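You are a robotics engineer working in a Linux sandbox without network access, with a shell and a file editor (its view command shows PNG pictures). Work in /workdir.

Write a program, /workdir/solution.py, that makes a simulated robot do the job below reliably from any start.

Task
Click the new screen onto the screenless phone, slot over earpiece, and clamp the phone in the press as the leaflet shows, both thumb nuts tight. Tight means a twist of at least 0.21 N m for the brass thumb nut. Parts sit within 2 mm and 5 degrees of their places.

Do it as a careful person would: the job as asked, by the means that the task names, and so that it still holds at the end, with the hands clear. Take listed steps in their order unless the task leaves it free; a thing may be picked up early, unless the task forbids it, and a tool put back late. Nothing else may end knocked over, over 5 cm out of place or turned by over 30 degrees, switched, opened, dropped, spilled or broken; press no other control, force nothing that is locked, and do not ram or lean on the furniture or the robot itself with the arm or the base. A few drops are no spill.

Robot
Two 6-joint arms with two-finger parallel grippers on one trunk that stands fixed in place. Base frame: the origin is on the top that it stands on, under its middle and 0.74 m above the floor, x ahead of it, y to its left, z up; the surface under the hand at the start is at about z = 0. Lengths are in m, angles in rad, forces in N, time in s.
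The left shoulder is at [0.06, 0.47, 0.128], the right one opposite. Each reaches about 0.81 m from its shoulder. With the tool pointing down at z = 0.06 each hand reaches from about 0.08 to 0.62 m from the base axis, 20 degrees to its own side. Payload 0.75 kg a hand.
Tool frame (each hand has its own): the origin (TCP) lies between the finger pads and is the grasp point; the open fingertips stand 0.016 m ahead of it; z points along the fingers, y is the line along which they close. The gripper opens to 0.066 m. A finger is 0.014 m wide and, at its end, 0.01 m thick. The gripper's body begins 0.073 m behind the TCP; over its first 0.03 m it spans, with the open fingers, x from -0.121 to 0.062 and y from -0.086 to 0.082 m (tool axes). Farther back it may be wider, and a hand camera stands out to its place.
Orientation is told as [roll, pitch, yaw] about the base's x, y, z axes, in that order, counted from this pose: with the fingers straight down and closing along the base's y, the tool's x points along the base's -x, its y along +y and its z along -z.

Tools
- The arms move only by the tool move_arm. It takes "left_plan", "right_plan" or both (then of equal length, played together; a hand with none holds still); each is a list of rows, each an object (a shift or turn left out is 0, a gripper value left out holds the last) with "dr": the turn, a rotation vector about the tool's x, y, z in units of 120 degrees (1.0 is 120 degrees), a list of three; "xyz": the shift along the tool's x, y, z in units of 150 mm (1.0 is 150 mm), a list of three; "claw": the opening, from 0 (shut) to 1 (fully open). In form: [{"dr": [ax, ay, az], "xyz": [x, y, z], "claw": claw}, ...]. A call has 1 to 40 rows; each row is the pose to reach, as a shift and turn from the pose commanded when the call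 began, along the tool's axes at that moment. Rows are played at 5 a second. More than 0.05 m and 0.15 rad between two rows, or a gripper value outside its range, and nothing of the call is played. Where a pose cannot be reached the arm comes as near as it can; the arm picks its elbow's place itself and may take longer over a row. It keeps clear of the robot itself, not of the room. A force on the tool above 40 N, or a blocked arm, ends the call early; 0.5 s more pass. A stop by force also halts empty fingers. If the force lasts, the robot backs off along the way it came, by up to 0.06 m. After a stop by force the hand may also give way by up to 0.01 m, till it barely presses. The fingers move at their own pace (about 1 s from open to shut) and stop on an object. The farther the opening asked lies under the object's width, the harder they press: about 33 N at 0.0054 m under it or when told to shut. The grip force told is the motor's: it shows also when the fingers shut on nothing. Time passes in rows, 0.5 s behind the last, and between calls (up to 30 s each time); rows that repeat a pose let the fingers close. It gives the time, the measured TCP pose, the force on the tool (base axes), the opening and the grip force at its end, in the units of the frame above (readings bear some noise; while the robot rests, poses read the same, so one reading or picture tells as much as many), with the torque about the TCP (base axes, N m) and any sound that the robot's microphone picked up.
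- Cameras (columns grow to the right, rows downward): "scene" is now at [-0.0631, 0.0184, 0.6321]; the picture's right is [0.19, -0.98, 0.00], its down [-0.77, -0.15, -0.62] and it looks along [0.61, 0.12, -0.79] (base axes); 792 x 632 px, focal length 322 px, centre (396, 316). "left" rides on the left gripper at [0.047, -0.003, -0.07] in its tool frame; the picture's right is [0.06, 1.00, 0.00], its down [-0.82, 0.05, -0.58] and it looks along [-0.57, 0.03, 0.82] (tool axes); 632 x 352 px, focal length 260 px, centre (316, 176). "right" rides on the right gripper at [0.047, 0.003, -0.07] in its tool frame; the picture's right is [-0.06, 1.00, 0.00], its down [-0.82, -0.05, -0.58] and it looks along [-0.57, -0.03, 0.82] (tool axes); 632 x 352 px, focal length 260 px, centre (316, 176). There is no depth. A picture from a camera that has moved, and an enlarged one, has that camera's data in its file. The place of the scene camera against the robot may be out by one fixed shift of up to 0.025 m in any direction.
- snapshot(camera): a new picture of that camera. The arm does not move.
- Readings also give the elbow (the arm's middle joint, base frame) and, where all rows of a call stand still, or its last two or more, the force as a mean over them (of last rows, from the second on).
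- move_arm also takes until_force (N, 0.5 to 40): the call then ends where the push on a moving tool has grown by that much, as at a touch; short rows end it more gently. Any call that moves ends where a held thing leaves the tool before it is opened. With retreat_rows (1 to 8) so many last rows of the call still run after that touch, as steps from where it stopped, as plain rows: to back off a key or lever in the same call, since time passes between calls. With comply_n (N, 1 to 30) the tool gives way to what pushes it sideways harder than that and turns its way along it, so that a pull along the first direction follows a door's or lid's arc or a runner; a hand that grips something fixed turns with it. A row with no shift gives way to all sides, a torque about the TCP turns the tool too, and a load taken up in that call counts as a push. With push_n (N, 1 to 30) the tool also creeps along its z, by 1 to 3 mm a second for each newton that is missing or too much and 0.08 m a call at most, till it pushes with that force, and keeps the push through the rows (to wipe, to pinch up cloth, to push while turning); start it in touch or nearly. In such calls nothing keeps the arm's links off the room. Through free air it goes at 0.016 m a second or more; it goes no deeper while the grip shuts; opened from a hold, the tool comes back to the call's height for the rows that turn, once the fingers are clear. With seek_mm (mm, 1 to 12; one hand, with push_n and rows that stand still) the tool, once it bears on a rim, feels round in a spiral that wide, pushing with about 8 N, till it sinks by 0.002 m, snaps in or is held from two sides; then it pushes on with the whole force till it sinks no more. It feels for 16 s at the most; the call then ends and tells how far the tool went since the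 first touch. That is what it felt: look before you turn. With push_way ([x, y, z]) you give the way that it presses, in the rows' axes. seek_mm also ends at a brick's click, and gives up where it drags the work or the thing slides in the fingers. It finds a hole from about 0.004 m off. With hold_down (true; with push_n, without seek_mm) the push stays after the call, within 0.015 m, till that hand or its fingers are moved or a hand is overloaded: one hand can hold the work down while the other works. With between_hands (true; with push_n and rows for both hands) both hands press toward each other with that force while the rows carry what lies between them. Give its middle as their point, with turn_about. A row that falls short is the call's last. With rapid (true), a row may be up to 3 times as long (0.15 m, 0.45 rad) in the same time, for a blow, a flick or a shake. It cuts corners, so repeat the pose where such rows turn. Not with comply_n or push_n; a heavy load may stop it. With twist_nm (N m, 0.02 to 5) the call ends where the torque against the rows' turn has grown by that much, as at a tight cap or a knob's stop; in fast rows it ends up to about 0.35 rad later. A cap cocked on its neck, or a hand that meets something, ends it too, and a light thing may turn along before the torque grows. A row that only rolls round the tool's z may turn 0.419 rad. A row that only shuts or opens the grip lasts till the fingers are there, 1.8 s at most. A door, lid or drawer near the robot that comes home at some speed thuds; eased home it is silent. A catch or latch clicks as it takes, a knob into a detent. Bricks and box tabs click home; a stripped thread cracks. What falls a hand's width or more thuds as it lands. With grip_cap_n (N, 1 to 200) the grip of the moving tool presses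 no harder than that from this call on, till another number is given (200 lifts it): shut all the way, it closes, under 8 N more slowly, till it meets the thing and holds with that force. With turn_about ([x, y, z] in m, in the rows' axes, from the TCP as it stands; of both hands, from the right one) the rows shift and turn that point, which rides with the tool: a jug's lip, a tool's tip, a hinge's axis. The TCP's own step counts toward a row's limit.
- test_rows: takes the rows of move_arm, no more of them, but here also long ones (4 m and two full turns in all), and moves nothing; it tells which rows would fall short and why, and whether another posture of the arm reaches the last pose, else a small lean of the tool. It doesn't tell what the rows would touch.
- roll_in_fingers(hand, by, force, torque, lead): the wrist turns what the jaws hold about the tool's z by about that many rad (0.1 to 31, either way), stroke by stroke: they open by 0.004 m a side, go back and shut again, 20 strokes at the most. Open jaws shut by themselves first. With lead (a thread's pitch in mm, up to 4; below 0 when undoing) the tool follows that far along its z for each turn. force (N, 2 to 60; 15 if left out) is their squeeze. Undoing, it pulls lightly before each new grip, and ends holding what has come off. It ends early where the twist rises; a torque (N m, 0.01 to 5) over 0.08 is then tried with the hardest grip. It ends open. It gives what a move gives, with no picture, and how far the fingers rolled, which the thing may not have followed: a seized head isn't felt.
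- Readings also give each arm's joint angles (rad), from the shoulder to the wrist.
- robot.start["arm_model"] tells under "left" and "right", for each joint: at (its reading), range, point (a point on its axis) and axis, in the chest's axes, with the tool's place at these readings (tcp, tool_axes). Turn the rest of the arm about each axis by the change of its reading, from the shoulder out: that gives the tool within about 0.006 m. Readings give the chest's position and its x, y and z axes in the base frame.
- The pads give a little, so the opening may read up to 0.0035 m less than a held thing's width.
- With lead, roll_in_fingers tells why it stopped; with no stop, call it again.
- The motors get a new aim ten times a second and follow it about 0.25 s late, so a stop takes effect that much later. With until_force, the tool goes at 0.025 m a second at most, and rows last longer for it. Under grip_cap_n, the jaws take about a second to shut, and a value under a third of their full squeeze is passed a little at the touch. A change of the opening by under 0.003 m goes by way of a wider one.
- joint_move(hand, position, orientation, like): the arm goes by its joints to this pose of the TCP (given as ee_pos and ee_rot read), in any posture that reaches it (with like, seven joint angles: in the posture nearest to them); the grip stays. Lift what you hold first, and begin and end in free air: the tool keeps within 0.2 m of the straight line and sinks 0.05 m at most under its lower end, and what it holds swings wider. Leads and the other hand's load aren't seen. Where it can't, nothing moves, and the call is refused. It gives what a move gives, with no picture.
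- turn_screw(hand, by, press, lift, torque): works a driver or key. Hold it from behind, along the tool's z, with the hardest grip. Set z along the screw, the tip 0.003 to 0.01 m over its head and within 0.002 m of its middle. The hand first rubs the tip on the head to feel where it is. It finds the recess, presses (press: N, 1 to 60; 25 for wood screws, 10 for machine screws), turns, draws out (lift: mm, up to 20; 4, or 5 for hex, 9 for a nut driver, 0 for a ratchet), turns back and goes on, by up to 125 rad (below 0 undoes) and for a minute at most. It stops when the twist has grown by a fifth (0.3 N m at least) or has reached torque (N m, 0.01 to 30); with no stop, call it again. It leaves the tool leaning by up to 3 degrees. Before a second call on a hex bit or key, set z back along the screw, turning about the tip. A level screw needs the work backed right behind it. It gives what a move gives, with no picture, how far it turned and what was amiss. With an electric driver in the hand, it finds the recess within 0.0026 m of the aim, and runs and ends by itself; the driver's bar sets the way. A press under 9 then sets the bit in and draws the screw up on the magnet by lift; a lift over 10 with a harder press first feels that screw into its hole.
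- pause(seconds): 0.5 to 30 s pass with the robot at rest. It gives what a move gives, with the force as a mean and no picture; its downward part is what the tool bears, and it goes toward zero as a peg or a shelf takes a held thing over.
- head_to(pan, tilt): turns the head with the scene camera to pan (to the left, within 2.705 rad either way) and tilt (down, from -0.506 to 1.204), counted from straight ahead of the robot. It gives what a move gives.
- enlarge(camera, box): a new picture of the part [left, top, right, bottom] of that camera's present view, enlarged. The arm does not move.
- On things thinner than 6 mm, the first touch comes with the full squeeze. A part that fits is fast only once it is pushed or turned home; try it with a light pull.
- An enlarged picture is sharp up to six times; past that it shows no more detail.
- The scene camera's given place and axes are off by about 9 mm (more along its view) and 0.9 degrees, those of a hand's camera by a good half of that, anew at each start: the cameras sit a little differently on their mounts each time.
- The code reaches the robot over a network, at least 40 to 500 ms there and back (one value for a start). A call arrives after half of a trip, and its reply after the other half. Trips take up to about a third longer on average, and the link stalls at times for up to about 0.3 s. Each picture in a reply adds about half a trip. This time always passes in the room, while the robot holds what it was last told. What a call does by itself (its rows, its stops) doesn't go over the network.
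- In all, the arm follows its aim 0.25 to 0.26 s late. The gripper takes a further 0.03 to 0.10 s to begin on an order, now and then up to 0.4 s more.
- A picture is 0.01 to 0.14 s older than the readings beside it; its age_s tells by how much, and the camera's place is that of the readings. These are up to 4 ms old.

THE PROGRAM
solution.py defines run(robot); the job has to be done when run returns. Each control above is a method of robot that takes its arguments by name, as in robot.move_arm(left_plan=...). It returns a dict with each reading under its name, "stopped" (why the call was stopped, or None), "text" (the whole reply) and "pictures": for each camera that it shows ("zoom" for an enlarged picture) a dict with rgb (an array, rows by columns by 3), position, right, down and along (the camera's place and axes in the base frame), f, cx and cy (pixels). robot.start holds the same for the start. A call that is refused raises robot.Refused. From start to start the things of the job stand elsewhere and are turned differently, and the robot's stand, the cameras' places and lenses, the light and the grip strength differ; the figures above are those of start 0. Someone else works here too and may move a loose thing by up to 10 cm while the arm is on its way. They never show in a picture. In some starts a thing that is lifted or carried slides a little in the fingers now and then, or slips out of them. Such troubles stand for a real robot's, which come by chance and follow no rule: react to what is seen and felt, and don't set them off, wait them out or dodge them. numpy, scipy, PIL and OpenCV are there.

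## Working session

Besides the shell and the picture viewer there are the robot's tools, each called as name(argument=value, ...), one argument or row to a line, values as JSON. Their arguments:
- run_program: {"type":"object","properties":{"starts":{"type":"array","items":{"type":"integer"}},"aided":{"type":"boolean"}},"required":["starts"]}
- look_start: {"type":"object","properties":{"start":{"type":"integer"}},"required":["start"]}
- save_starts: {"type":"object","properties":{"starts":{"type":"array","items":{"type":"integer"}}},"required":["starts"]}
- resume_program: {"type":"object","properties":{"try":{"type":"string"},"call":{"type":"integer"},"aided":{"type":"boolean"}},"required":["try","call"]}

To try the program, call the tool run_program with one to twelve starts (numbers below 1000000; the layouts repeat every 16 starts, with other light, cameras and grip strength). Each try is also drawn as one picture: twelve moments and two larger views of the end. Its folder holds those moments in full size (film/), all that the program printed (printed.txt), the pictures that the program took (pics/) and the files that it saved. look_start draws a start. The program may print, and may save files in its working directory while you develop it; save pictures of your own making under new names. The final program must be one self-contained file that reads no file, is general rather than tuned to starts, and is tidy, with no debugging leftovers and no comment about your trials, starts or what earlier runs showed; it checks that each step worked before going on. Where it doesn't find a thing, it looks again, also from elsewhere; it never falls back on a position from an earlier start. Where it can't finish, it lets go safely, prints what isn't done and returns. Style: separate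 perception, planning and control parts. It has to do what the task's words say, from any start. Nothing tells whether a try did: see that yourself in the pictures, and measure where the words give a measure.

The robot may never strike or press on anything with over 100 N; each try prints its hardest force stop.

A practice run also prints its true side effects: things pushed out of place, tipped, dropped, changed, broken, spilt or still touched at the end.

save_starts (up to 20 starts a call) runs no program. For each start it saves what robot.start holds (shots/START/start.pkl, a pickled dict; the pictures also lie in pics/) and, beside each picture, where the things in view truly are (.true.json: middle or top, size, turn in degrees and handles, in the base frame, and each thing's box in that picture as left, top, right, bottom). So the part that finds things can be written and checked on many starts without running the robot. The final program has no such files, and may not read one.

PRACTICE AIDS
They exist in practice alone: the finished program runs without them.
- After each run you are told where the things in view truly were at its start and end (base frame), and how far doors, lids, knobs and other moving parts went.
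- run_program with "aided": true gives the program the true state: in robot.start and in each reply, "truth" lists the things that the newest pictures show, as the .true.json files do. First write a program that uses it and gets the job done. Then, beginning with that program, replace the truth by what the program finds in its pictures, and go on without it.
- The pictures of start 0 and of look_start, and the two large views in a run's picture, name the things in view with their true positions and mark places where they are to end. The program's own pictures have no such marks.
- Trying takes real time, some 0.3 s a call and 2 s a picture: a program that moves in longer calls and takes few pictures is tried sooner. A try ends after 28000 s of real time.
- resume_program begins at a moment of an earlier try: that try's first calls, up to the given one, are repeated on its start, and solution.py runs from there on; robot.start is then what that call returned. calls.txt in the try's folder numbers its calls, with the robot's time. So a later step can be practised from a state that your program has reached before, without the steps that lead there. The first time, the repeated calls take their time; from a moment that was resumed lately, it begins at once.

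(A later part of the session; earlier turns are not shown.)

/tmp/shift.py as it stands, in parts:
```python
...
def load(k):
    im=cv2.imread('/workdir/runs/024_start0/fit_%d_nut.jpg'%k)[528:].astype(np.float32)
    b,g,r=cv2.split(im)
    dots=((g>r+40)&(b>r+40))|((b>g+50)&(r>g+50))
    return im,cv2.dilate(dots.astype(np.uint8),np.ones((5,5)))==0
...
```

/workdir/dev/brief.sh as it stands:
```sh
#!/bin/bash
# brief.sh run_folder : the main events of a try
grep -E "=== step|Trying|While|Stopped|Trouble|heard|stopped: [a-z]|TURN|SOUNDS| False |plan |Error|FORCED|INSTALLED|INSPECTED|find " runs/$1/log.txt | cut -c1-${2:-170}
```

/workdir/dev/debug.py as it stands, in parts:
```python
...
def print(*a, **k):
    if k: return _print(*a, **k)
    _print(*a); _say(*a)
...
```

View /tmp/a.png

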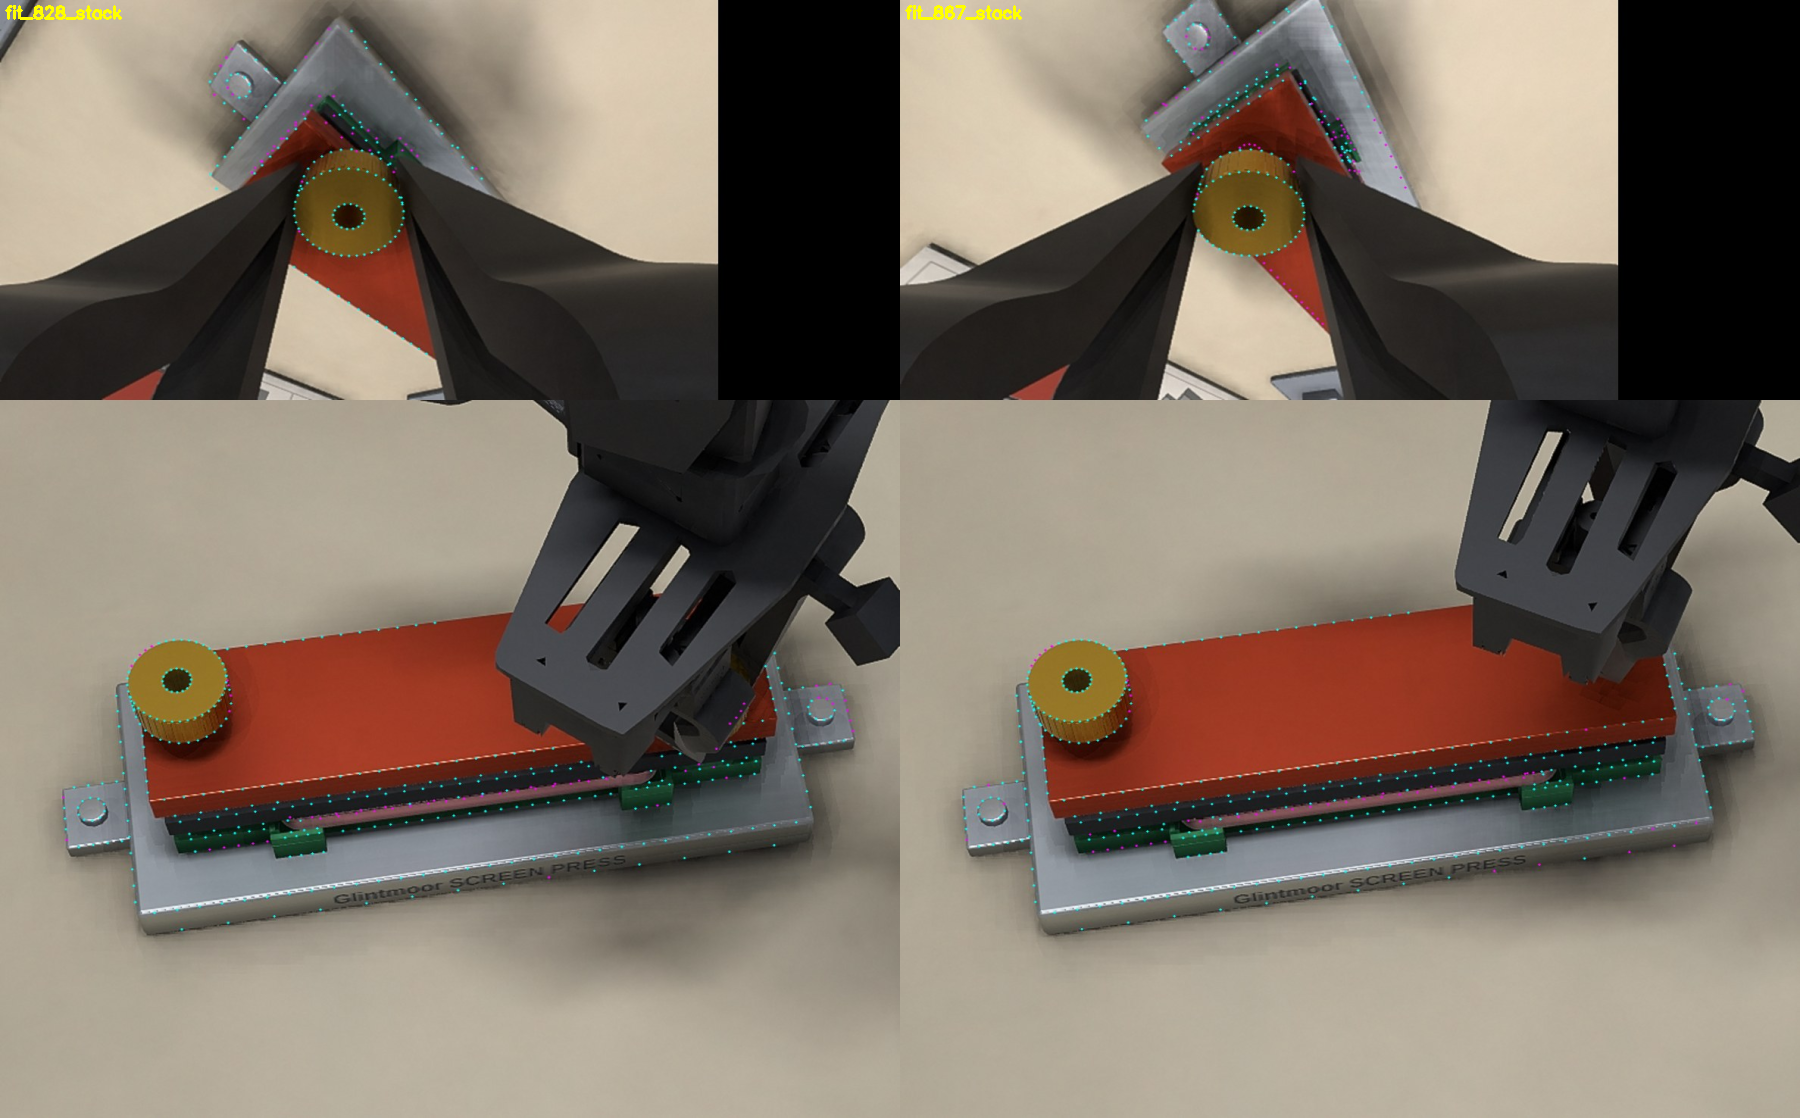

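```bash
cd /workdir; cat > dev/seg.sh <<'E'
#!/bin/bash
# seg.sh run from to [width]
awk -F'[][]' -v lo=$2 -v hi=$3 '{split($2,a," "); if (a[1]>=lo && a[1]<=hi) print}' runs/$1/log.txt | cut -c1-${4:-200}
E
chmod +x dev/seg.sh; dev/seg.sh 036_start9 190 204 | tail -n +4; echo; dev/seg.sh 036_start9 262 275; echo;  dev/seg.sh 036_start9 296 309
```

```text
[190  695s] INSPECTED screen (219.9 -23.1 0.0 | 0.0 0.0 -90.0) in press (11.5 99.4 -0.5 | 0.3 -0.1 -179.9)
[190  695s] plan screen ('1.56', 'right', 'grasp', '(-4.0 0.0 15.8 | 0.0 0.0 180.0)', 'goal', '(320.8 -35.7 28.5 | 0.0 0.0 -89.8)')
[191  703s]     l travel 27 rows; at (300.0 470.0 220.3 | 0.4 0.1 -0.1) lag [ 5.4  0.8 -1.5 -6.4  2.   4.7] F [1.2, -0.2, 0.1] Tz -0.02 gap 66.0
[193  709s]     r travel 24 rows; at (219.1 -18.6 73.6 | 0.1 0.3 90.1) lag [ 2.2  6.4 -3.  -0.3  1.8  1.3] F [-0.7, -1.5, -1.4] Tz 0.02 gap 65.9
[194  710s] part screen True {} hand moved (-0.18 -0.05 1.37 | 0.97 0.30 -0.17) err (-5.30 0.50 0.50 | 0.22 0.65 -3.87)
[194  710s]        c.screen:1.00/112
[194  710s]        tip in part [-0.49 -0.54 56.45]
[195  712s]     r go 6 rows; at (220.6 -21.7 24.2 | 0.0 0.2 89.9) lag [-2.5 -3.4  8.5 -1.4 -1.5 -0.1] F [-0.1, -2.4, -0.5] Tz -0.03 gap 65.9
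[196  714s] part screen True {} hand moved (-0.10 -0.13 0.41 | 0.05 -0.13 -0.08) err (-5.11 0.44 0.75 | 0.09 0.48 -3.89)
[196  714s]        c.screen:1.00/119
[196  714s]        tip in part [2.46 0.77 7.99]
[197  715s]     r go 4 rows; at (221.4 -20.2 16.5 | 0.0 0.4 89.9) lag [-2.8  3.3 -3.  -2.2  5.7  0.5] F [0.7, -0.3, -0.6] Tz 0.03 gap 65.9
[198  717s]     r sink 5 rows; at (221.4 -20.1 16.4 | 0.0 0.4 90.1) lag [  0.1 -19.7  -0.4   0.   -0.1  -2.9] F [-1.7, -2.5, 6.8] Tz 0.1 gap 65.9
[199  719s]     r grip/pick 1 rows; at (221.8 -19.4 16.5 | 0.0 0.4 89.9) lag [ -0.2 -17.5  -4.8  -0.    2.   -0.2] F [-0.1, 0.7, 9.4] Tz 0.07 gap 55.1
[200  722s]     r travel 7 rows; at (240.2 -34.4 68.6 | -0.0 0.7 89.8) lag [-5.7  2.8  6.1 -3.5 -3.2 -0.7] F [1.9, 2.1, -0.8] Tz -0.02 gap 55.1
[202  727s] stack screen True {} hand moved (0.40 0.00 -1.10 | -0.60 -0.06 0.10) err (-4.74 0.43 -0.79 | -0.71 0.39 -3.71)
[202  727s]        c.press:0.93/26 c.mould:0.94/40 c.phone:0.96/88 c.screen:0.91/111 f.press:0.98/58 f.mould:0.87/12 f.screen:0.93/91
[202  727s]        part moved (-1.02 1.88 -0.08 | 0.38 0.20 -0.13) in press (-2.8 79.5 52.7 | 0.1 -0.2 179.8) in hand (-2.6 -0.0 -16.6 | 0.4 0.6 -180.0)
[203  731s]     move_arm stopped: stopped in row 4 (right hand): the held thing left the tool; the commanded pose is now the measured one ['stopped in row 4 (right hand): the held thing left the tool;
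[204  731s] Trying again: the right arm was stopped in row 4 (right hand): the held thing left the tool.

[262  940s]     l travel 27 rows; at (300.9 469.7 219.5 | -0.1 0.3 0.2) lag [-0.9  7.  -4.   2.4  3.   3.3] F [0.0, 0.2, 0.7] Tz 0.03 gap 66.0
[264  946s]     r travel 24 rows; at (221.2 -21.9 74.5 | 0.1 0.4 89.8) lag [-1.5  3.2 -0.8 -0.3  4.1 -1.8] F [-0.9, -0.6, -2.1] Tz -0.03 gap 65.8
[265  947s] part screen True {} hand moved (-0.03 0.36 1.42 | 0.90 0.08 -0.23) err (-5.07 0.57 0.43 | 0.11 0.61 -3.95)
[265  947s]        c.screen:1.00/112
[265  947s]        tip in part [ 1.06  0.38 57.32]
[266  950s]     r go 6 rows; at (221.7 -22.7 22.2 | 0.1 0.2 89.7) lag [-3.3  2.8  4.7  0.5 -2.8 -2.6] F [0.0, -1.4, -0.7] Tz 0.01 gap 65.8
[267  951s] part screen True {} hand moved (0.03 -0.19 0.38 | 0.12 -0.01 -0.00) err (-4.96 0.42 0.67 | 0.11 0.51 -3.94)
[267  951s]        c.screen:1.00/116
[267  951s]        tip in part [1.82 1.11 6.07]
[268  953s]     r go 4 rows; at (221.7 -21.9 17.2 | 0.0 0.2 89.7) lag [-2.4  0.8 -1.1 -0.7  4.3 -0.2] F [-1.9, -3.0, -0.1] Tz 0.02 gap 65.8
[269  955s]     r sink 5 rows; at (221.8 -21.9 16.7 | 0.2 0.6 89.4) lag [ -0.2 -16.4  -7.4   0.    9.4   4.8] F [-3.5, -6.5, 8.6] Tz -0.09 gap 65.8
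[270  957s]     r grip/pick 1 rows; at (224.3 -21.6 16.4 | 0.1 0.4 89.1) lag [ -5.  -15.   -8.8   0.1   5.3   3.9] F [-1.9, -4.8, 8.0] Tz -0.02 gap 55.5
[271  960s]     r travel 7 rows; at (241.1 -34.2 69.2 | 0.2 0.7 89.5) lag [-4.7  2.7  3.4 -0.5 -0.6 -2.5] F [1.6, 3.1, 0.0] Tz -0.03 gap 55.5
[273  964s] stack screen True {} hand moved (0.01 -0.37 -1.02 | -0.47 -0.02 0.15) err (-4.94 0.06 -0.67 | -0.52 0.40 -3.73)
[273  964s]        c.press:0.88/34 c.mould:0.95/43 c.phone:0.96/90 c.screen:0.91/110 f.press:0.98/58 f.mould:0.90/14 f.screen:0.94/92
[273  964s]        part moved (-0.40 3.60 -0.21 | 0.23 0.25 -0.44) in press (-2.4 78.2 53.3 | -0.1 -0.1 179.6) in hand (-2.8 -0.1 -16.6 | 0.3 0.6 -179.8)
[274  967s]     move_arm stopped: stopped in row 4 (right hand): the held thing left the tool; the commanded pose is now the measured one ['stopped in row 4 (right hand): the held thing left the tool;
[275  968s] Trying again: the right arm was stopped in row 4 (right hand): the held thing left the tool.

[296 1052s]     l travel 27 rows; at (299.2 470.3 220.2 | 0.1 0.2 0.2) lag [-0.2 -0.1 -0.5 -1.5  4.5  2.7] F [-0.3, -0.2, 0.1] Tz 0.02 gap 66.0
[298 1057s]     r travel 24 rows; at (222.1 -26.5 73.7 | 0.2 0.3 89.9) lag [-3.2  1.7  4.7  0.9 -1.  -5.3] F [-0.4, -0.8, -0.7] Tz 0.01 gap 66.0
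[299 1059s] part screen True {} hand moved (0.21 0.14 1.38 | 0.78 0.05 -0.14) err (-4.85 0.50 0.61 | 0.06 0.56 -3.85)
[299 1059s]        c.screen:1.00/113
[299 1059s]        tip in part [ 1.97  0.87 56.53]
[300 1062s]     r go 6 rows; at (221.2 -26.8 23.3 | 0.2 0.4 89.7) lag [-1.4  1.3  3.3  0.2  2.9  0.9] F [-0.2, -0.4, -0.3] Tz 0.02 gap 66.0
[301 1063s] part screen True {} hand moved (-0.22 -0.37 0.34 | 0.10 -0.02 -0.00) err (-5.06 0.21 0.72 | 0.07 0.50 -3.87)
[301 1063s]        c.screen:1.00/116
[301 1063s]        tip in part [1.8  0.29 7.22]
[302 1064s]     r go 4 rows; at (221.8 -26.7 16.6 | 0.2 0.4 89.6) lag [-2.6  0.6  1.7  0.5  4.7  1.4] F [-1.1, -1.9, -1.3] Tz -0.01 gap 66.0
[303 1066s]     r sink 5 rows; at (222.2 -26.1 16.4 | 0.0 0.3 89.7) lag [  0.2 -19.3  -0.9  -1.5  -2.6  -1.1] F [-1.6, -4.0, 7.9] Tz 0.05 gap 66.0
[304 1068s]     r grip/pick 1 rows; at (221.7 -26.1 16.4 | 0.0 0.4 89.6) lag [  1.5 -18.6  -2.   -2.2  -0.2   2.5] F [-1.9, -3.8, 7.9] Tz -0.01 gap 55.2
[305 1071s]     r travel 7 rows; at (237.3 -33.0 70.5 | -0.0 0.6 89.7) lag [-1.3  3.9 -3.4 -2.6  2.4  5.1] F [1.1, 2.4, -0.1] Tz 0.0 gap 55.2
[307 1075s] stack screen True {} hand moved (0.36 0.04 -1.25 | -0.52 -0.04 0.13) err (-4.59 0.34 -0.78 | -0.58 0.39 -3.70)
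[307 1075s]        c.press:0.81/26 c.mould:0.96/39 c.phone:0.97/85 c.screen:0.91/112 f.press:0.97/58 f.screen:0.94/89
[307 1075s]        part moved (-0.35 0.43 -0.26 | 0.37 0.40 -0.13) in press (-1.0 82.4 54.8 | 0.2 0.1 179.7) in hand (-2.3 -0.0 -16.6 | 0.4 0.8 -179.9)
[308 1081s]     move_arm stopped: stopped in row 10 (right hand): the held thing left the tool; the commanded pose is now the measured one ['stopped in row 10 (right hand): the held thing left the too
[309 1081s] Trying again: the right arm was stopped in row 10 (right hand): the held thing left the tool.
```

```bash
cd /workdir; dev/seg.sh 036_start9 475 545 190 | grep -v "c\.nut:[0-9./]*$" | cut -c1-190
```

```text
[475 1608s]     r travel 23 rows; at (298.4 -470.7 218.3 | -0.2 -0.1 -0.2) lag [-0.5 -6.2 10.6 -2.9 -6.2  2.4] F [-0.6, -0.7, -0.7] Tz 0.01 gap 43.8
[477 1615s]     l travel 27 rows; at (243.3 -22.8 75.7 | -0.2 0.3 -29.9) lag [ 1.   4.5 -1.   5.2 -2.   2.3] F [0.9, -3.4, -0.5] Tz 0.02 gap 43.7
[478 1616s] part nut True {} hand moved (-0.57 -0.65 1.18 | -0.04 -0.50 -0.02) err (0.50 -0.93 0.92 | -0.67 -2.02 -0.03)
[478 1616s]        tip in part [-4.02 -2.14 58.7 ]
[479 1618s]     l go 5 rows; at (245.2 -20.1 38.9 | 0.1 0.2 -30.0) lag [-2.7 -2.6  4.5  1.   2.  -2.9] F [0.6, 0.5, -0.8] Tz 0.01 gap 43.7
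[480 1620s] part nut True {} hand moved (-0.09 -0.05 0.04 | 0.20 0.04 0.00) err (0.63 -0.86 0.93 | -0.47 -1.94 0.12)
[480 1620s]        tip in part [-4.29  1.76 23.11]
[481 1622s]     l go 7 rows; at (244.0 -22.4 16.3 | 0.0 0.2 -30.0) lag [ 0.7  5.  -4.1  1.9  2.1  0.7] F [1.0, -3.2, -0.5] Tz 0.01 gap 43.7
[482 1623s]     l nudge 3 rows; at (244.1 -22.5 18.4 | 0.0 0.2 -30.1) lag [-0.1 -2.1  1.5  2.9 -1.7 -1.9] F [-1.3, 3.5, -0.2] Tz 0.0 gap 43.7
[483 1624s]     l grip/pick 1 rows; at (244.8 -23.5 19.1 | -0.1 -0.0 -30.1) lag [-0.3 -1.8 -1.9  1.3 -2.9 -1.8] F [0.9, -2.9, 1.5] Tz 0.01 gap 29.1
[484 1631s]     l travel 15 rows; at (235.3 47.5 79.2 | 0.1 -0.2 -60.3) lag [-1.5  2.1 -0.2 -3.6 -4.6 -4. ] F [2.1, -4.2, -0.6] Tz 0.0 gap 29.1
[486 1636s] stack nut True {} hand moved (-6.96 7.37 -14.53 | 7.14 5.08 -0.35) err (-6.28 6.25 -15.14 | 5.90 3.97 -0.09)
[486 1636s]        c.press:0.67/72 c.mould:0.71/49 c.phone:0.72/18 c.screen:0.82/11 c.pad:0.65/45 c.plate:0.66/71 c.nut:0.93/72 f.press:0.79/113 f.mould:1.00/36 f.phone:0.00/11 f.pad:0.77/30
[486 1636s]        part moved (0.54 -1.13 -0.70 | 0.18 0.28 0.00) in press (80.7 77.6 73.6 | -6.6 5.0 -150.2) in hand (-0.4 0.2 -19.8 | 0.3 0.3 0.1)
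[487 1642s]     l go 11 rows; at (312.8 46.7 88.3 | -0.6 -0.2 -60.8) lag [12.7 -9.4  4.9  4.3  4.  -1.2] F [-4.5, 3.8, 0.3] Tz 0.01 gap 29.1
[488 1644s]     l nudge 3 rows; at (312.4 46.6 87.6 | 0.7 -0.3 -60.7) lag [10.4 -8.   4.3  9.6  7.   6.7] F [-3.2, 1.6, 3.4] Tz 0.08 gap 28.8
[489 1646s]     l nudge 3 rows; at (312.5 46.3 87.9 | 0.3 -0.5 -60.0) lag [13.2 -5.8 -0.7  4.4 11.5  6.7] F [-4.4, 5.3, 6.7] Tz 0.08 gap 28.8
[490 1648s]     l nudge 3 rows; at (312.6 46.1 88.2 | 0.1 -0.7 -59.3) lag [13.9 -7.7  1.8  3.2  7.4  7.9] F [-4.0, 3.3, 6.0] Tz 0.08 gap 28.8
[491 1650s]     l nudge 3 rows; at (312.7 46.0 88.4 | -0.3 -0.8 -59.0) lag [13.2 -7.6  0.3  5.   8.3  1.3] F [-5.2, 4.8, 6.4] Tz 0.06 gap 28.8
[492 1652s]     l nudge 3 rows; at (311.8 44.5 87.8 | 1.4 -1.0 -59.4) lag [13.7 -5.6 -0.8  7.2  5.1  4.8] F [-5.1, 3.7, 3.1] Tz 0.07 gap 28.8
[493 1654s]     l nudge 3 rows; at (312.4 44.5 88.3 | 0.3 -1.2 -58.5) lag [16.7 -7.1  0.4 -0.4  2.   3.1] F [-6.6, 5.3, 5.4] Tz 0.05 gap 28.8
[495 1659s] stack nut True {} hand moved (0.47 -3.80 9.14 | -3.48 -0.91 0.48) err (-4.37 1.09 -4.47 | 1.47 2.38 0.56)
[495 1659s]        c.press:0.79/46 c.mould:0.63/20 c.pad:0.78/11 c.plate:0.74/50 c.nut:0.93/72 f.press:0.94/140 f.mould:0.97/65 f.phone:0.00/19 f.pad:0.96/51 f.plate:0.95/90
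[495 1659s]        part moved (-0.27 -0.08 0.31 | -0.18 0.26 0.00) in press (78.3 9.4 59.3 | 4.0 -1.8 -148.8) in hand (-0.7 0.1 -19.5 | 0.1 0.6 0.1)
[496 1664s]     l nudge 3 rows; at (310.4 42.4 80.6 | 1.1 -2.6 -56.9) lag [20.   7.   0.5  3.2 -7.7 -1.2] F [-0.2, -4.2, 2.2] Tz 0.03 gap 28.8
[497 1666s]     l nudge 3 rows; at (310.6 43.9 81.9 | 0.2 -2.0 -56.2) lag [18.8  0.6  7.2  3.7 -9.1 -2.5] F [-2.7, -2.2, 0.0] Tz 0.02 gap 28.8
[498 1668s]     l nudge 3 rows; at (310.7 43.1 82.0 | -0.1 -2.2 -56.2) lag [19.1  4.5 -0.5  5.2 -3.2 -3.2] F [-3.5, -1.3, -0.3] Tz 0.0 gap 28.8
[499 1671s]     l nudge 3 rows; at (310.9 43.4 81.9 | -0.4 -2.2 -55.9) lag [18.8  3.7  1.2  5.2 -4.6 -0.3] F [-2.6, -2.0, -2.3] Tz -0.01 gap 28.8
[500 1672s]     l nudge 3 rows; at (310.9 45.0 81.9 | -0.6 -1.8 -56.0) lag [17.3  4.1  0.2  5.4  3.8 -4.6] F [-4.8, 0.3, -0.7] Tz 0.03 gap 28.8
[501 1674s]     l nudge 3 rows; at (309.8 43.9 82.3 | 1.5 -2.0 -57.3) lag [17.1  2.9  2.   8.8  0.2 -0.5] F [-3.2, -1.0, -1.3] Tz 0.02 gap 28.8
[503 1678s] stack nut True {} hand moved (-0.15 -0.02 0.29 | -0.09 0.01 -0.00) err (-4.49 1.26 -4.47 | 1.49 2.42 0.52)
[503 1678s]        c.press:0.83/46 c.mould:0.59/21 c.pad:0.73/11 c.plate:0.71/47 c.nut:0.92/72 f.press:0.91/140 f.mould:0.97/66 f.phone:0.00/19 f.screen:0.12/8 f.pad:0.97/56 f.plate:0.94/96
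[503 1678s]        part moved (-0.04 0.06 0.04 | 0.22 0.06 0.00) in press (79.1 9.2 62.2 | 2.1 -1.6 -147.2) in hand (-0.7 0.2 -19.5 | 0.3 0.6 0.1)
[504 1680s]     l nudge 3 rows; at (310.5 43.6 82.5 | -0.0 -2.2 -56.2) lag [17.8  3.5 -0.5  7.9  0.2 -1.3] F [-4.5, -0.2, -2.2] Tz 0.03 gap 28.8
[505 1681s]     l nudge 3 rows; at (311.1 43.3 82.5 | -0.2 -2.3 -56.2) lag [19.   3.6 -0.6  3.2 -2.1 -3.1] F [-4.3, -3.6, 0.4] Tz 0.01 gap 28.8
[506 1683s]     l nudge 3 rows; at (311.0 43.5 82.6 | -0.5 -2.2 -56.2) lag [17.7  3.7 -1.2  6.9 -0.8 -5.2] F [-3.0, -2.9, -1.2] Tz -0.01 gap 28.8
[507 1685s]     l nudge 3 rows; at (311.1 43.7 82.8 | -1.0 -2.2 -56.2) lag [16.8  2.1  1.   8.9 -2.8 -7.1] F [-4.5, -0.7, -3.0] Tz 0.03 gap 28.8
[508 1687s]     l nudge 3 rows; at (310.2 44.1 83.0 | 1.2 -2.0 -57.3) lag [15.3  2.1  0.7 11.5  2.2 -1.1] F [-5.0, 0.1, -1.4] Tz 0.02 gap 28.8
[509 1689s]     l nudge 3 rows; at (310.8 43.6 83.4 | 0.1 -2.3 -56.4) lag [19.5  1.6 -0.1  2.3 -0.5  2.3] F [-5.5, -2.0, -1.5] Tz 0.04 gap 28.8
[511 1692s] stack nut True {} hand moved (0.11 -0.24 0.44 | -0.12 0.05 -0.10) err (-4.31 1.06 -4.10 | 1.39 2.47 0.41)
[511 1692s]        c.press:0.88/47 c.mould:0.57/21 c.pad:0.80/11 c.plate:0.81/48 c.nut:0.98/72 f.press:0.91/140 f.mould:0.97/66 f.phone:0.00/19 f.screen:0.00/10 f.pad:0.97/56 f.plate:0.96/98
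[511 1692s]        part moved (0.02 -0.02 -0.05 | -0.03 0.02 -0.00) in press (78.5 8.9 63.1 | 0.6 -1.8 -146.2) in hand (-0.7 0.2 -19.5 | 0.3 0.7 0.1)
[512 1695s]     l nudge 3 rows; at (310.6 43.4 83.2 | -0.1 -2.3 -56.2) lag [18.9  2.2 -0.2  5.2 -0.9 -0.9] F [-4.5, -0.9, -2.0] Tz -0.03 gap 28.8
[513 1697s]     l nudge 3 rows; at (310.7 43.4 83.5 | -0.4 -2.3 -56.0) lag [18.5  1.1  0.7  6.2 -1.1 -0.9] F [-4.9, -0.3, -2.3] Tz 0.01 gap 28.8
[514 1699s]     l nudge 3 rows; at (310.7 43.2 83.4 | -0.5 -2.5 -55.9) lag [20.9 -0.7  1.5  0.8 -3.   0.6] F [-4.2, -1.0, 0.6] Tz 0.05 gap 28.8
[515 1701s]     l nudge 3 rows; at (310.8 43.4 83.3 | -0.6 -2.3 -55.8) lag [20.2  0.9 -1.6  2.3 -0.1  0.1] F [-5.0, -0.6, -2.2] Tz 0.0 gap 28.8
[516 1703s]     l nudge 3 rows; at (310.8 43.6 83.6 | -0.6 -2.3 -55.8) lag [20.9 -0.8  0.6  0.  -1.9 -0.2] F [-4.8, -0.6, -2.9] Tz -0.07 gap 28.8
[517 1705s]     l nudge 3 rows; at (311.0 43.7 83.6 | -1.1 -2.2 -55.5) lag [16.8  0.8 -1.8  9.8  2.2 -2.9] F [-4.5, -0.5, -1.7] Tz 0.03 gap 28.8
[519 1708s] stack nut True {} hand moved (0.00 -0.16 0.29 | -0.14 0.02 -0.04) err (-4.23 0.92 -3.79 | 1.25 2.48 0.37)
[519 1708s]        c.press:0.75/47 c.mould:0.80/21 c.pad:0.79/13 c.plate:0.83/47 c.nut:0.95/72 f.press:0.93/140 f.mould:1.00/65 f.phone:0.00/19 f.screen:0.00/9 f.pad:0.97/56 f.plate:0.94/101
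[519 1708s]        part moved (0.00 -0.01 -0.03 | -0.05 0.05 0.00) in press (78.4 8.9 63.5 | -0.6 -1.8 -145.4) in hand (-0.7 0.1 -19.6 | 0.2 0.7 0.1)
[519 1708s] Trying again: the nut does not line up.
[520 1716s]     l travel 16 rows; at (255.6 -19.7 34.4 | -0.7 -0.6 0.9) lag [-19.3  -5.2   3.3  -3.1 -10.5  -1.7] F [1.8, -3.7, -0.3] Tz 0.04 gap 28.8
[521 1719s]     l go 8 rows; at (258.2 -20.1 24.2 | -0.9 -0.9 0.9) lag [-22.3  -9.8  -5.2  -6.4  -2.   -4. ] F [1.3, -1.3, 0.1] Tz 0.01 gap 28.9
[522 1720s]     l grip/let_go 1 rows; at (258.2 -20.1 24.1 | -0.9 -0.8 0.9) lag [-23.   -9.1  -6.1  -4.4  -1.1  -5.3] F [0.8, -0.9, -0.6] Tz -0.02 gap 35.7
[523 1722s]     l go 6 rows; at (269.4 -16.6 59.5 | -1.0 -1.2 2.0) lag [-19.6   0.6  -2.4  -6.9  -2.8   1.5] F [0.8, -0.8, -1.2] Tz -0.01 gap 35.7
[524 1723s]     l grip/back_out 1 rows; at (269.5 -16.6 59.6 | -1.1 -1.2 2.0) lag [-20.1  -0.8  -0.1  -6.1  -5.4   0.8] F [0.2, -2.1, 0.0] Tz 0.0 gap 43.7
[525 1729s]     l travel 26 rows; at (300.5 475.2 220.1 | 0.4 -0.3 0.8) lag [-16.1  -2.    1.3  -6.2  -5.2  -1.4] F [1.7, -0.8, 0.9] Tz -0.01 gap 43.7
[528 1733s] find nut True (257.8 -20.8 -0.1 | 0.2 0.3 0.0) f.nut:0.98/80
[529 1740s]     r travel 24 rows; at (262.2 -21.7 70.4 | -0.3 0.2 -0.0) lag [-1.9  3.7 -1.5  1.7  4.6 -2.3] F [-1.1, -0.8, -0.2] Tz 0.01 gap 43.8
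[531 1746s] stack nut True {} hand moved (0.05 0.26 0.45 | 0.13 -0.23 0.18) err (-0.28 4.42 -0.52 | 0.31 0.79 -3.60)
[531 1746s]        c.press:0.79/46 c.mould:1.00/13 c.phone:0.00/11 c.screen:0.08/12 c.pad:0.97/19 c.plate:1.00/35 c.nut:0.95/78 f.press:0.95/93 f.mould:0.82/37 f.pad:0.86/14 f.plate:1.00/22 
[531 1746s]        part moved (-1.43 0.12 2.52 | 0.83 0.55 -0.00) in press (14.2 62.7 1.6 | 0.7 0.4 -90.1) in hand (-5.5 1.4 -68.0 | 1.3 0.6 0.0)
[531 1746s] INSPECTED nut (257.7 -20.5 0.0 | 0.0 0.0 -0.2) in press (14.2 61.6 -0.3 | -0.1 -0.3 -90.1)
[531 1746s] plan nut ('0.43', 'left', 'grasp', '(0.0 0.0 17.8 | 0.0 0.0 0.0)', 'goal', '(319.4 49.2 55.3 | 0.0 0.0 -60.1)')
[532 1752s]     r travel 24 rows; at (300.2 -470.5 219.6 | 0.2 -0.1 0.0) lag [-4.5 -0.7  1.9  3.  -3.2 -4.7] F [1.5, 0.6, 0.6] Tz -0.04 gap 43.8
[534 1759s]     l travel 27 rows; at (268.0 -16.5 78.9 | -0.1 -0.3 0.5) lag [-19.2  -3.3   2.2  -4.3  -3.3  -7.6] F [0.5, -1.6, -0.3] Tz 0.0 gap 43.7
[535 1760s] part nut True {} hand moved (0.82 -0.29 1.40 | 0.38 -0.54 0.00) err (0.70 -0.81 1.46 | 0.23 -1.96 0.08)
[535 1760s]        tip in part [ 5.69  3.57 61.6 ]
[536 1762s]     l go 5 rows; at (269.0 -17.1 38.1 | -0.1 -0.3 0.9) lag [-20.4   2.2  -1.6  -4.4  -4.6  -1.1] F [-0.3, -0.8, -0.2] Tz 0.02 gap 43.7
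[537 1764s] part nut True {} hand moved (0.28 0.37 -0.86 | 0.04 -0.13 0.01) err (1.12 -0.17 0.59 | 0.27 -2.04 0.17)
[537 1764s]        tip in part [ 7.06  3.77 23.11]
[538 1765s]     l nudge 3 rows; at (268.8 -15.5 39.6 | 0.1 -0.6 0.7) lag [-21.5  -1.9   1.   -4.    0.7  -3.7] F [-0.7, 4.9, -0.8] Tz 0.05 gap 43.7
[539 1766s]     l nudge 3 rows; at (268.8 -16.9 39.7 | 0.0 -0.8 0.7) lag [-20.6   2.   -3.9  -3.9  -2.1  -2.2] F [-0.2, 0.0, -0.1] Tz -0.04 gap 43.7
[540 1768s]     l nudge 3 rows; at (267.7 -17.4 39.8 | -0.1 -0.7 0.7) lag [-16.9  -0.6  -2.9  -7.3  -0.9   0.1] F [-0.4, -0.3, -0.8] Tz -0.02 gap 43.7
[541 1769s]     l nudge 3 rows; at (266.6 -17.6 40.2 | 0.0 -0.7 0.6) lag [-17.1  -0.3  -4.5  -1.7   2.6  -1.9] F [-1.3, 2.8, -1.6] Tz -0.01 gap 43.7
[542 1770s]     l nudge 3 rows; at (264.8 -16.1 37.2 | 0.2 -0.3 0.4) lag [-13.7  -0.1   6.7  -4.8  -3.7  -2.4] F [-0.7, 1.6, -1.6] Tz 0.02 gap 43.7
[543 1772s]     l go 7 rows; at (269.1 -16.0 29.7 | -0.4 -0.5 1.2) lag [-20.9 -21.1  -2.6  -6.2  13.6   4.7] F [-3.3, 12.0, 8.8] Tz 0.09 gap 44.7
[543 1772s] Trying again: the fingers find no room beside the nut.
[544 1773s]     l grip/back_out 1 rows; at (269.4 -17.0 29.7 | -0.6 -0.6 1.4) lag [-20.4 -20.   -4.8  -6.9  11.    9.4] F [-2.8, 8.6, 10.4] Tz 0.13 gap 46.1
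[545 1780s]     l travel 28 rows; at (299.0 474.2 221.9 | 0.3 -0.2 0.8) lag [-12.5  -6.2  -1.3  -5.9   3.5   1.7] F [-0.3, 0.6, -0.7] Tz 0.01 gap 44.6
```

```bash
cd /workdir; dev/seg.sh 036_start9 733 742 260; sed -n 738,742p runs/036_start9/calls.txt | cut -c1-300; dev/brief.sh 036_start10 170; python3 - <<'E'
import pickle,numpy as np,glob
np.set_printoptions(precision=1,suppress=True)
for f in sorted(glob.glob('/workdir/runs/0[23][0-9]*/log.pkl'))[-14:]:
    L=pickle.load(open(f,'rb'))
    for side in ('left','right'):
        B=np.array([l[5] for l in L if l[0]==side])
        if len(B): print(f.split('/')[-2],side,len(B),'max|bias|',np.abs(B).max(0)*1e3,'end',B[-1]*1e3)
E
```

```text
[733 2244s] stack nut True {} hand moved (1.32 0.58 1.34 | -0.47 -1.34 -0.13) err (-1.21 0.31 -0.55 | -0.82 -0.79 0.21)
[733 2244s]        c.press:0.90/75 c.pad:1.00/15 c.plate:0.94/61 c.nut:0.90/79 f.press:0.97/140 f.mould:1.00/65 f.phone:0.00/20 f.screen:0.22/9 f.pad:0.93/56 f.plate:0.96/110 f.nut:0.84/38
[733 2244s]        part moved (-2.58 0.08 0.65 | 2.04 -0.51 0.08) in press (84.0 -0.5 55.8 | 1.2 1.7 -149.9) in hand (2.5 -2.3 -53.9 | -0.2 2.2 -0.2)
[733 2244s] INSTALLED nut
[733 2244s] plan nut ('0.26', 'right', 'grasp', '(0.0 0.0 17.8 | 0.0 0.0 0.0)', 'goal', '(319.2 -118.8 55.3 | 0.0 0.0 59.9)')
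[734 2251s]     l travel 22 rows; at (297.9 470.5 221.0 | 0.0 0.3 0.4) lag [-2.3 -3.2 -0.8 -0.1 10.1  5.6] F [-1.1, -0.4, -0.3] Tz 0.01 gap 35.7
[736 2255s]     r travel 16 rows; at (191.7 -398.6 81.4 | -0.2 0.1 -15.0) lag [ 6.8 -4.1  3.5 -1.6  3.3  7.8] F [-0.5, -0.6, 0.9] Tz 0.03 gap 43.8
[737 2257s] part nut True {} hand moved (-0.79 -1.54 0.46 | -0.31 -0.12 -0.02) err (1.04 4.35 -0.49 | -0.10 0.23 -3.79)
[737 2257s]        c.nut:0.96/79
[737 2257s]        tip in part [-4.87 -2.03 61.18]
[738 2259s]     move_arm stopped: None ["right hand out of reach, approached as far as the arm can: row 2 (row 2: the arm would meet the robot's body; short by 0.011 m and 0.0 rad)"]
[739 2260s] Trying again: the right arm was out of reach.
[740 2261s]     r grip/back_out 1 rows; at (191.7 -399.7 65.1 | -0.0 0.1 -15.1) lag [ 0.   0.5  0.5 -0.  -1.   0. ] F [-0.6, -0.1, -0.1] Tz 0.01 gap 43.8
[741 2265s]     r travel 17 rows; at (300.6 -470.7 219.1 | 0.1 0.4 0.0) lag [-4.2  6.5 -2.1  1.5  2.  -4.5] F [1.5, -0.1, 0.2] Tz -0.01 gap 43.8
738 1368.9 s move_arm
739 1369.7 s joint_move
740 1370.5 s move_arm
741 1374.8 s move_arm
742 1375.6 s joint_move
[  0    1s] === step 0 look at the bench
[  5   13s] find mould True (242.8 202.2 10.5 | -17.7 0.1 4.5) f.mould:0.99/225
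[  6   17s] find plate True (414.6 380.8 12.8 | 0.6 -0.5 81.4) f.plate:1.00/152
[  8   25s] find pad True (328.6 387.6 19.5 | 1.4 -1.8 82.2) f.pad:0.24/141
[  9   33s] find screen True (241.3 -189.1 15.3 | -0.2 0.2 -110.3) f.screen:1.00/156
[ 10   40s] find phone True (162.5 -160.4 12.4 | -0.3 0.2 -110.3) f.phone:0.98/222
[ 11   43s] find nut True (417.6 -138.0 -0.0 | 0.2 0.6 0.0) f.nut:0.98/81
[ 12   46s] find nut True (402.7 138.2 0.8 | -0.3 0.4 -0.0) f.nut:0.96/81
[ 14   55s] === step 1 put the mould on the studs
[ 14   55s] plan mould ('1.87', 'left', 'grasp', '(4.0 0.0 19.2 | 0.0 0.0 0.0)', 'goal', '(318.3 60.2 14.0 | 0.0 0.0 -89.1)')
[ 22   80s] FORCED DROP mould row 15 of 26 at (234.5 182.2 71.8 | -1.2 -2.1 -77.7)
[ 23   81s] Trying again: forced drop of the mould.
[ 28   95s] find mould True (232.9 176.0 8.0 | -5.9 4.2 125.0) f.mould:1.00/218
[ 31  107s] INSPECTED mould (232.7 175.9 8.2 | -5.9 4.1 125.0) in press (117.0 83.9 8.9 | -6.0 4.1 34.2)
[ 31  107s] plan mould ('0.21', 'left', 'grasp', '(4.0 0.0 12.8 | 0.0 0.0 0.0)', 'goal', '(318.3 60.2 14.0 | 0.0 0.0 -89.1)')
[ 55  160s] INSTALLED mould
[ 55  160s] === step 2 lay the phone in the mould
[ 55  160s] plan phone ('1.76', 'right', 'grasp', '(1.6 -0.0 13.4 | 0.0 -20.0 180.0)', 'goal', '(318.7 59.6 22.0 | 0.0 0.0 -89.4)')
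[ 64  183s] FORCED DROP phone row 6 of 22 at (207.2 -149.2 55.3 | 0.3 -0.8 -97.7)
[ 65  183s] Trying again: forced drop of the phone.
[ 70  199s] find phone True (182.7 -170.3 11.9 | 0.3 -0.0 -106.3) f.phone:0.99/222
[ 73  209s] INSPECTED phone (181.9 -170.0 14.0 | 0.0 0.0 -106.6) in press (-228.1 139.9 14.0 | 0.1 0.1 162.6)
[ 73  209s] plan phone ('2.95', 'right', 'grasp', '(1.6 -0.0 18.4 | 0.0 -20.0 180.0)', 'goal', '(319.2 59.8 22.0 | 0.0 0.0 -89.4)')
[ 97  271s] INSTALLED phone
[ 97  271s] === step 3 lay the screen on the phone
[ 97  271s] plan screen ('1.86', 'right', 'grasp', '(1.6 -0.0 11.4 | 0.0 -20.0 180.0)', 'goal', '(318.5 59.5 28.5 | 0.0 0.0 -89.5)')
[104  291s] FORCED DROP screen row 10 of 15 at (232.4 59.2 54.5 | 0.1 -0.3 -89.2)
[105  292s] Trying again: forced drop of the screen.
[110  314s] find screen True (235.9 -32.4 1.2 | 0.4 -0.1 -78.4) f.screen:1.00/156
[113  325s] INSPECTED screen (236.8 -32.0 0.0 | 0.0 0.0 -78.3) in press (-91.0 82.9 0.4 | 0.1 0.1 -169.2)
[113  326s] plan screen ('3.80', 'left', 'grasp', '(-26.0 0.0 15.8 | 0.0 0.0 0.0)', 'goal', '(318.6 59.6 28.5 | 0.0 0.0 -89.5)')
[125  360s] Trying again: the fingers find no room beside the screen.
[130  382s] find screen True (236.2 -32.3 1.3 | 0.4 -0.1 -78.4) f.screen:1.00/156
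[133  395s] INSPECTED screen (236.8 -32.0 -0.0 | 0.0 0.0 -78.4) in press (-91.0 82.8 0.4 | 0.1 0.1 -169.2)
[133  395s] plan screen ('4.64', 'left', 'grasp', '(-28.8 0.0 17.3 | 0.0 -10.0 0.0)', 'goal', '(318.7 59.6 28.5 | 0.0 0.0 -89.6)')
[140  420s] Trying again: the fingers find no room beside the screen.
[145  445s] find screen True (236.3 -32.2 1.4 | 0.4 -0.1 -78.4) f.screen:1.00/156
[148  457s] INSPECTED screen (236.9 -32.0 0.0 | 0.0 0.0 -78.4) in press (-91.0 82.8 0.4 | 0.1 0.1 -169.2)
[148  458s] plan screen ('5.30', 'left', 'grasp', '(-26.0 0.0 15.8 | 0.0 0.0 0.0)', 'goal', '(318.7 59.7 28.5 | 0.0 0.0 -89.6)')
[148  460s] plan screen ('0.90', 'left', 'grasp', '(4.0 0.0 12.8 | 0.0 0.0 0.0)', 'goal', '(318.7 59.7 28.5 | 0.0 0.0 -89.6)')
[148  460s] plan screen ('0.90', 'left', 'grasp', '(4.0 0.0 12.8 | 0.0 0.0 0.0)', 'goal', '(318.7 59.7 28.5 | 0.0 0.0 -89.6)')
[148  461s] plan screen ('0.90', 'left', 'grasp', '(4.0 0.0 12.8 | 0.0 0.0 0.0)', 'goal', '(318.7 59.7 28.5 | 0.0 0.0 -89.6)')
[148  461s] plan screen ('0.91', 'left', 'grasp', '(4.0 0.0 12.8 | 0.0 0.0 0.0)', 'goal', '(318.7 59.7 28.5 | 0.0 0.0 -89.6)')
[148  461s] plan drag screen ('right', '(236.1 -28.1 17.8 | 0.0 0.0 101.6)', array([-16.7 ,  11.01,   0.  ]))
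[157  501s] find screen True (212.9 -18.6 1.0 | 0.3 -0.2 -78.3) f.screen:1.00/156
[160  515s] INSPECTED screen (213.0 -18.3 0.0 | 0.0 0.0 -78.2) in press (-76.9 106.4 0.3 | 0.1 0.1 -169.1)
[160  515s] plan screen ('1.50', 'left', 'grasp', '(4.0 0.0 15.8 | 0.0 0.0 0.0)', 'goal', '(318.7 59.8 28.5 | 0.0 0.0 -89.7)')
[180  562s] INSTALLED screen
[180  562s] === step 4 click the screen on
[185  573s]     move_arm stopped: None ['heard: snap']
[188  579s] === step 5 lay the pad on
[188  579s] plan pad ('0.57', 'left', 'grasp', '(4.0 0.0 12.3 | 0.0 0.0 0.0)', 'goal', '(318.3 60.2 29.5 | 0.0 0.0 -89.1)')
[198  611s] FORCED DROP pad row 7 of 11 at (319.0 60.5 64.9 | 0.2 -0.1 -89.2)
[199  612s] Trying again: forced drop of the pad.
[205  629s] find pad True (279.5 40.4 23.4 | -19.9 -8.7 70.2) f.pad:0.98/144
[208  641s] INSPECTED pad (279.8 40.5 23.7 | -21.9 -8.7 70.2) in press (-19.1 38.9 24.2 | -22.0 -8.8 -20.7)
[208  641s] plan pad ('0.36', 'left', 'grasp', '(4.0 0.0 12.3 | 0.0 0.0 0.0)', 'goal', '(318.3 60.2 29.5 | 0.0 0.0 -89.1)')
[232  697s] INSTALLED pad
[232  697s] === step 6 lay the plate on
[232  697s] plan plate ('0.90', 'left', 'grasp', '(4.0 0.0 13.3 | 0.0 0.0 0.0)', 'goal', '(318.3 60.2 37.5 | 0.0 0.0 -89.1)')
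[240  719s] FORCED DROP plate row 10 of 19 at (246.0 171.3 70.4 | -0.1 -0.3 -89.0)
[241  719s] Trying again: forced drop of the plate.
[246  731s] find plate True (260.5 253.7 10.4 | 0.4 -0.2 89.8) f.plate:1.00/150
[249  742s] INSPECTED plate (258.0 252.7 14.5 | 0.9 -0.8 90.1) in press (193.4 57.4 15.4 | 0.8 -0.9 -0.7)
[249  742s] plan plate ('0.38', 'left', 'grasp', '(4.0 0.0 13.3 | 0.0 0.0 0.0)', 'goal', '(318.3 60.2 37.5 | 0.0 0.0 -89.1)')
[273  799s] INSTALLED plate
[273  799s] === step 7 run the nuts down
[273  799s] plan nut ('4.27', 'right', 'grasp', '(-7.9 0.0 20.1 | 0.0 -30.0 0.0)', 'goal', '(317.0 144.2 55.3 | 0.0 0.0 60.9)')
[273  799s] plan nut ('0.87', 'left', 'grasp', '(-2.7 0.0 19.1 | 0.0 -10.0 0.0)', 'goal', '(319.6 -23.8 55.3 | 0.0 0.0 -59.1)')
[273  799s] plan nut ('0.58', 'right', 'grasp', '(0.0 0.0 17.8 | 0.0 0.0 0.0)', 'goal', '(319.6 -23.8 55.3 | 0.0 0.0 60.9)')
[273  800s] plan nut ('0.12', 'left', 'grasp', '(0.0 0.0 17.8 | 0.0 0.0 0.0)', 'goal', '(317.0 144.2 55.3 | 0.0 0.0 -59.1)')
[273  800s] plan nut ('0.58', 'right', 'grasp', '(0.0 0.0 17.8 | 0.0 0.0 0.0)', 'goal', '(319.6 -23.8 55.3 | 0.0 0.0 60.9)')
[285  849s] FORCED DROP nut row 7 of 11 at (321.2 -24.3 64.7 | -0.2 -0.3 61.2)
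[286  850s] Trying again: forced drop of the nut.
[294  873s] find nut True (194.1 -49.0 14.3 | -180.0 0.1 0.0) f.nut:0.99/102
[297  884s] INSPECTED nut (195.1 -48.7 15.0 | 179.7 0.0 -0.1) in press (-107.1 124.8 15.3 | 179.8 -0.1 -90.9)
[297  890s] plan tip ('10.0', 'right', '(191.3 -39.9 16.6 | -0.0 32.0 113.5)', '(146.8 -40.8 26.3 | -0.0 -52.0 173.5)', 'tilt 180 -> 96')
[314  956s] find nut True (397.4 114.8 17.7 | -0.2 2.0 -0.0) f.nut:0.41/81
[317  969s] INSPECTED nut (412.1 117.3 -0.8 | -3.1 1.0 -0.3) in press (55.7 -94.6 0.1 | -3.0 0.9 -91.2)
[317  969s] plan nut ('1.31', 'left', 'grasp', '(-2.7 0.0 19.1 | 0.0 -10.0 0.0)', 'goal', '(319.6 -23.8 55.3 | 0.0 0.0 -59.1)')
[343 1033s] INSTALLED nut
[343 1033s] plan nut ('0.12', 'left', 'grasp', '(0.0 0.0 17.8 | 0.0 0.0 0.0)', 'goal', '(317.0 144.2 55.3 | 0.0 0.0 -59.1)')
[345 1038s] part nut False {} hand moved (0.00 0.00 0.00 | 0.00 0.00 0.00) err (1.28 0.43 3.05 | -3.10 1.10 -0.76)
[345 1038s] Trying again: the nut is not where it was.
[353 1058s] find nut True (146.4 -48.9 16.6 | 177.1 -89.3 177.0) f.nut:0.81/93
[356 1073s] INSPECTED nut (150.2 -48.8 16.6 | -147.5 -89.3 142.0) in press (-106.5 169.8 16.8 | -158.9 -89.3 62.6)
[356 1075s] plan tip ('1.5', 'left', '(141.1 -47.9 29.1 | 0.0 -15.0 -5.5)', '(164.2 70.7 21.2 | 0.0 36.0 -65.5)', 'tilt 91 -> 40')
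[371 1115s] find nut True (163.2 70.5 -2.3 | -0.0 -0.4 0.0) f.nut:1.00/81
[374 1136s] INSPECTED nut (159.6 69.6 0.0 | 0.0 0.0 -0.4) in press (11.8 158.5 0.4 | 0.1 -0.1 -91.2)
[374 1137s] plan nut ('0.04', 'left', 'grasp', '(0.0 0.0 17.8 | 0.0 0.0 0.0)', 'goal', '(317.0 144.2 55.3 | 0.0 0.0 -59.1)')
[383 1159s] FORCED DROP nut row 9 of 10 at (232.0 145.2 59.9 | 0.1 0.1 -59.5)
[384 1160s] Trying again: forced drop of the nut.
[389 1171s] find nut True (233.5 145.8 -1.5 | -0.2 -0.1 0.0) f.nut:0.98/81
[392 1183s] INSPECTED nut (232.7 145.4 0.0 | 0.0 0.0 -0.1) in press (86.5 84.3 0.7 | 0.1 -0.1 -90.9)
[392 1183s] plan nut ('0.05', 'left', 'grasp', '(0.0 0.0 17.8 | 0.0 0.0 0.0)', 'goal', '(317.0 144.2 55.3 | 0.0 0.0 -59.1)')
[416 1245s] INSTALLED nut
[416 1245s] SOUNDS ['snap'] calls 416 real 1245
029_start2 left 43 max|bias| [0.7 1.3 2.3 3.6 1.6 1.9] end [-0.7 -1.1 -2.3 -3.4  0.9  1.3]
029_start2 right 470 max|bias| [2.8 5.2 8.7 5.  6.4 4. ] end [-2.8  5.1 -8.3  3.8  4.6 -4. ]
029_start3 left 113 max|bias| [0.  2.  0.2 3.6 7.7 2.6] end [ 0.  -1.5  0.2 -0.1 -0.8  0.5]
029_start4 left 61 max|bias| [0.  0.5 0.  1.9 1.  1.4] end [ 0.  -0.5  0.   0.4 -0.5 -1.2]
030_start1 left 1 max|bias| [0.  0.  0.3 0.6 0.8 0.5] end [ 0.   0.  -0.3  0.6  0.8  0.5]
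030_start1 right 81 max|bias| [0. 0. 0. 0. 0. 0.] end [0. 0. 0. 0. 0. 0.]
031_start4 left 198 max|bias| [0.  2.1 0.  0.8 1.3 1.1] end [ 0.  -0.1  0.  -0.4 -1.3  0.7]
031_start6 left 56 max|bias| [ 3.9 19.8  5.9  6.3 10.6  3.6] end [ -2.5 -19.8  -5.9   6.   10.6  -1.8]
031_start6 right 79 max|bias| [ 0.5 23.6  7.   3.6  7.1  5.3] end [ -0.5 -23.6  -7.    3.6   7.1   2.7]
032_start6 right 21 max|bias| [0.  4.7 0.  0.7 3.4 5. ] end [ 0.  -4.7  0.   0.7  3.4 -5. ]
033_start6 right 35 max|bias| [0.  0.3 0.  0.3 0.6 0.4] end [ 0.   0.3  0.   0.3 -0.6 -0.4]
034_start12 left 1 max|bias| [0. 0. 0. 0. 0. 0.] end [0. 0. 0. 0. 0. 0.]
034_start7 left 1 max|bias| [0. 0. 0. 0. 0. 0.] end [0. 0. 0. 0. 0. 0.]
035_start12 left 86 max|bias| [0.9 3.3 1.9 1.6 2.2 3.9] end [-0.9 -2.   1.9  0.7 -2.  -2.8]
035_start12 right 85 max|bias| [0.8 1.5 1.3 1.5 1.  1.1] end [-0.   1.5 -0.3 -1.3 -0.2  1.1]
035_start7 left 39 max|bias| [0. 0. 0. 0. 0. 0.] end [0. 0. 0. 0. 0. 0.]
035_start7 right 26 max|bias| [0.6 1.  0.  0.  0.  0. ] end [-0.6  1.   0.   0.   0.   0. ]
036_start10 left 145 max|bias| [0.  4.  2.  2.2 1.9 5. ] end [ 0.  -1.8 -2.  -1.4 -0.4  2.5]
036_start10 right 52 max|bias| [0.  0.  0.  0.5 0.4 0.6] end [ 0.   0.   0.  -0.5 -0.3  0.6]
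036_start9 left 192 max|bias| [20.3  6.   1.3  6.3  5.1  4.5] end [ 2.6 -1.9 -0.8  0.5 -2.6 -0.7]
036_start9 right 349 max|bias| [7.9 6.5 3.  7.9 5.4 3.7] end [ 2.1 -0.8 -2.9 -1.9  0.9  1.4]
```

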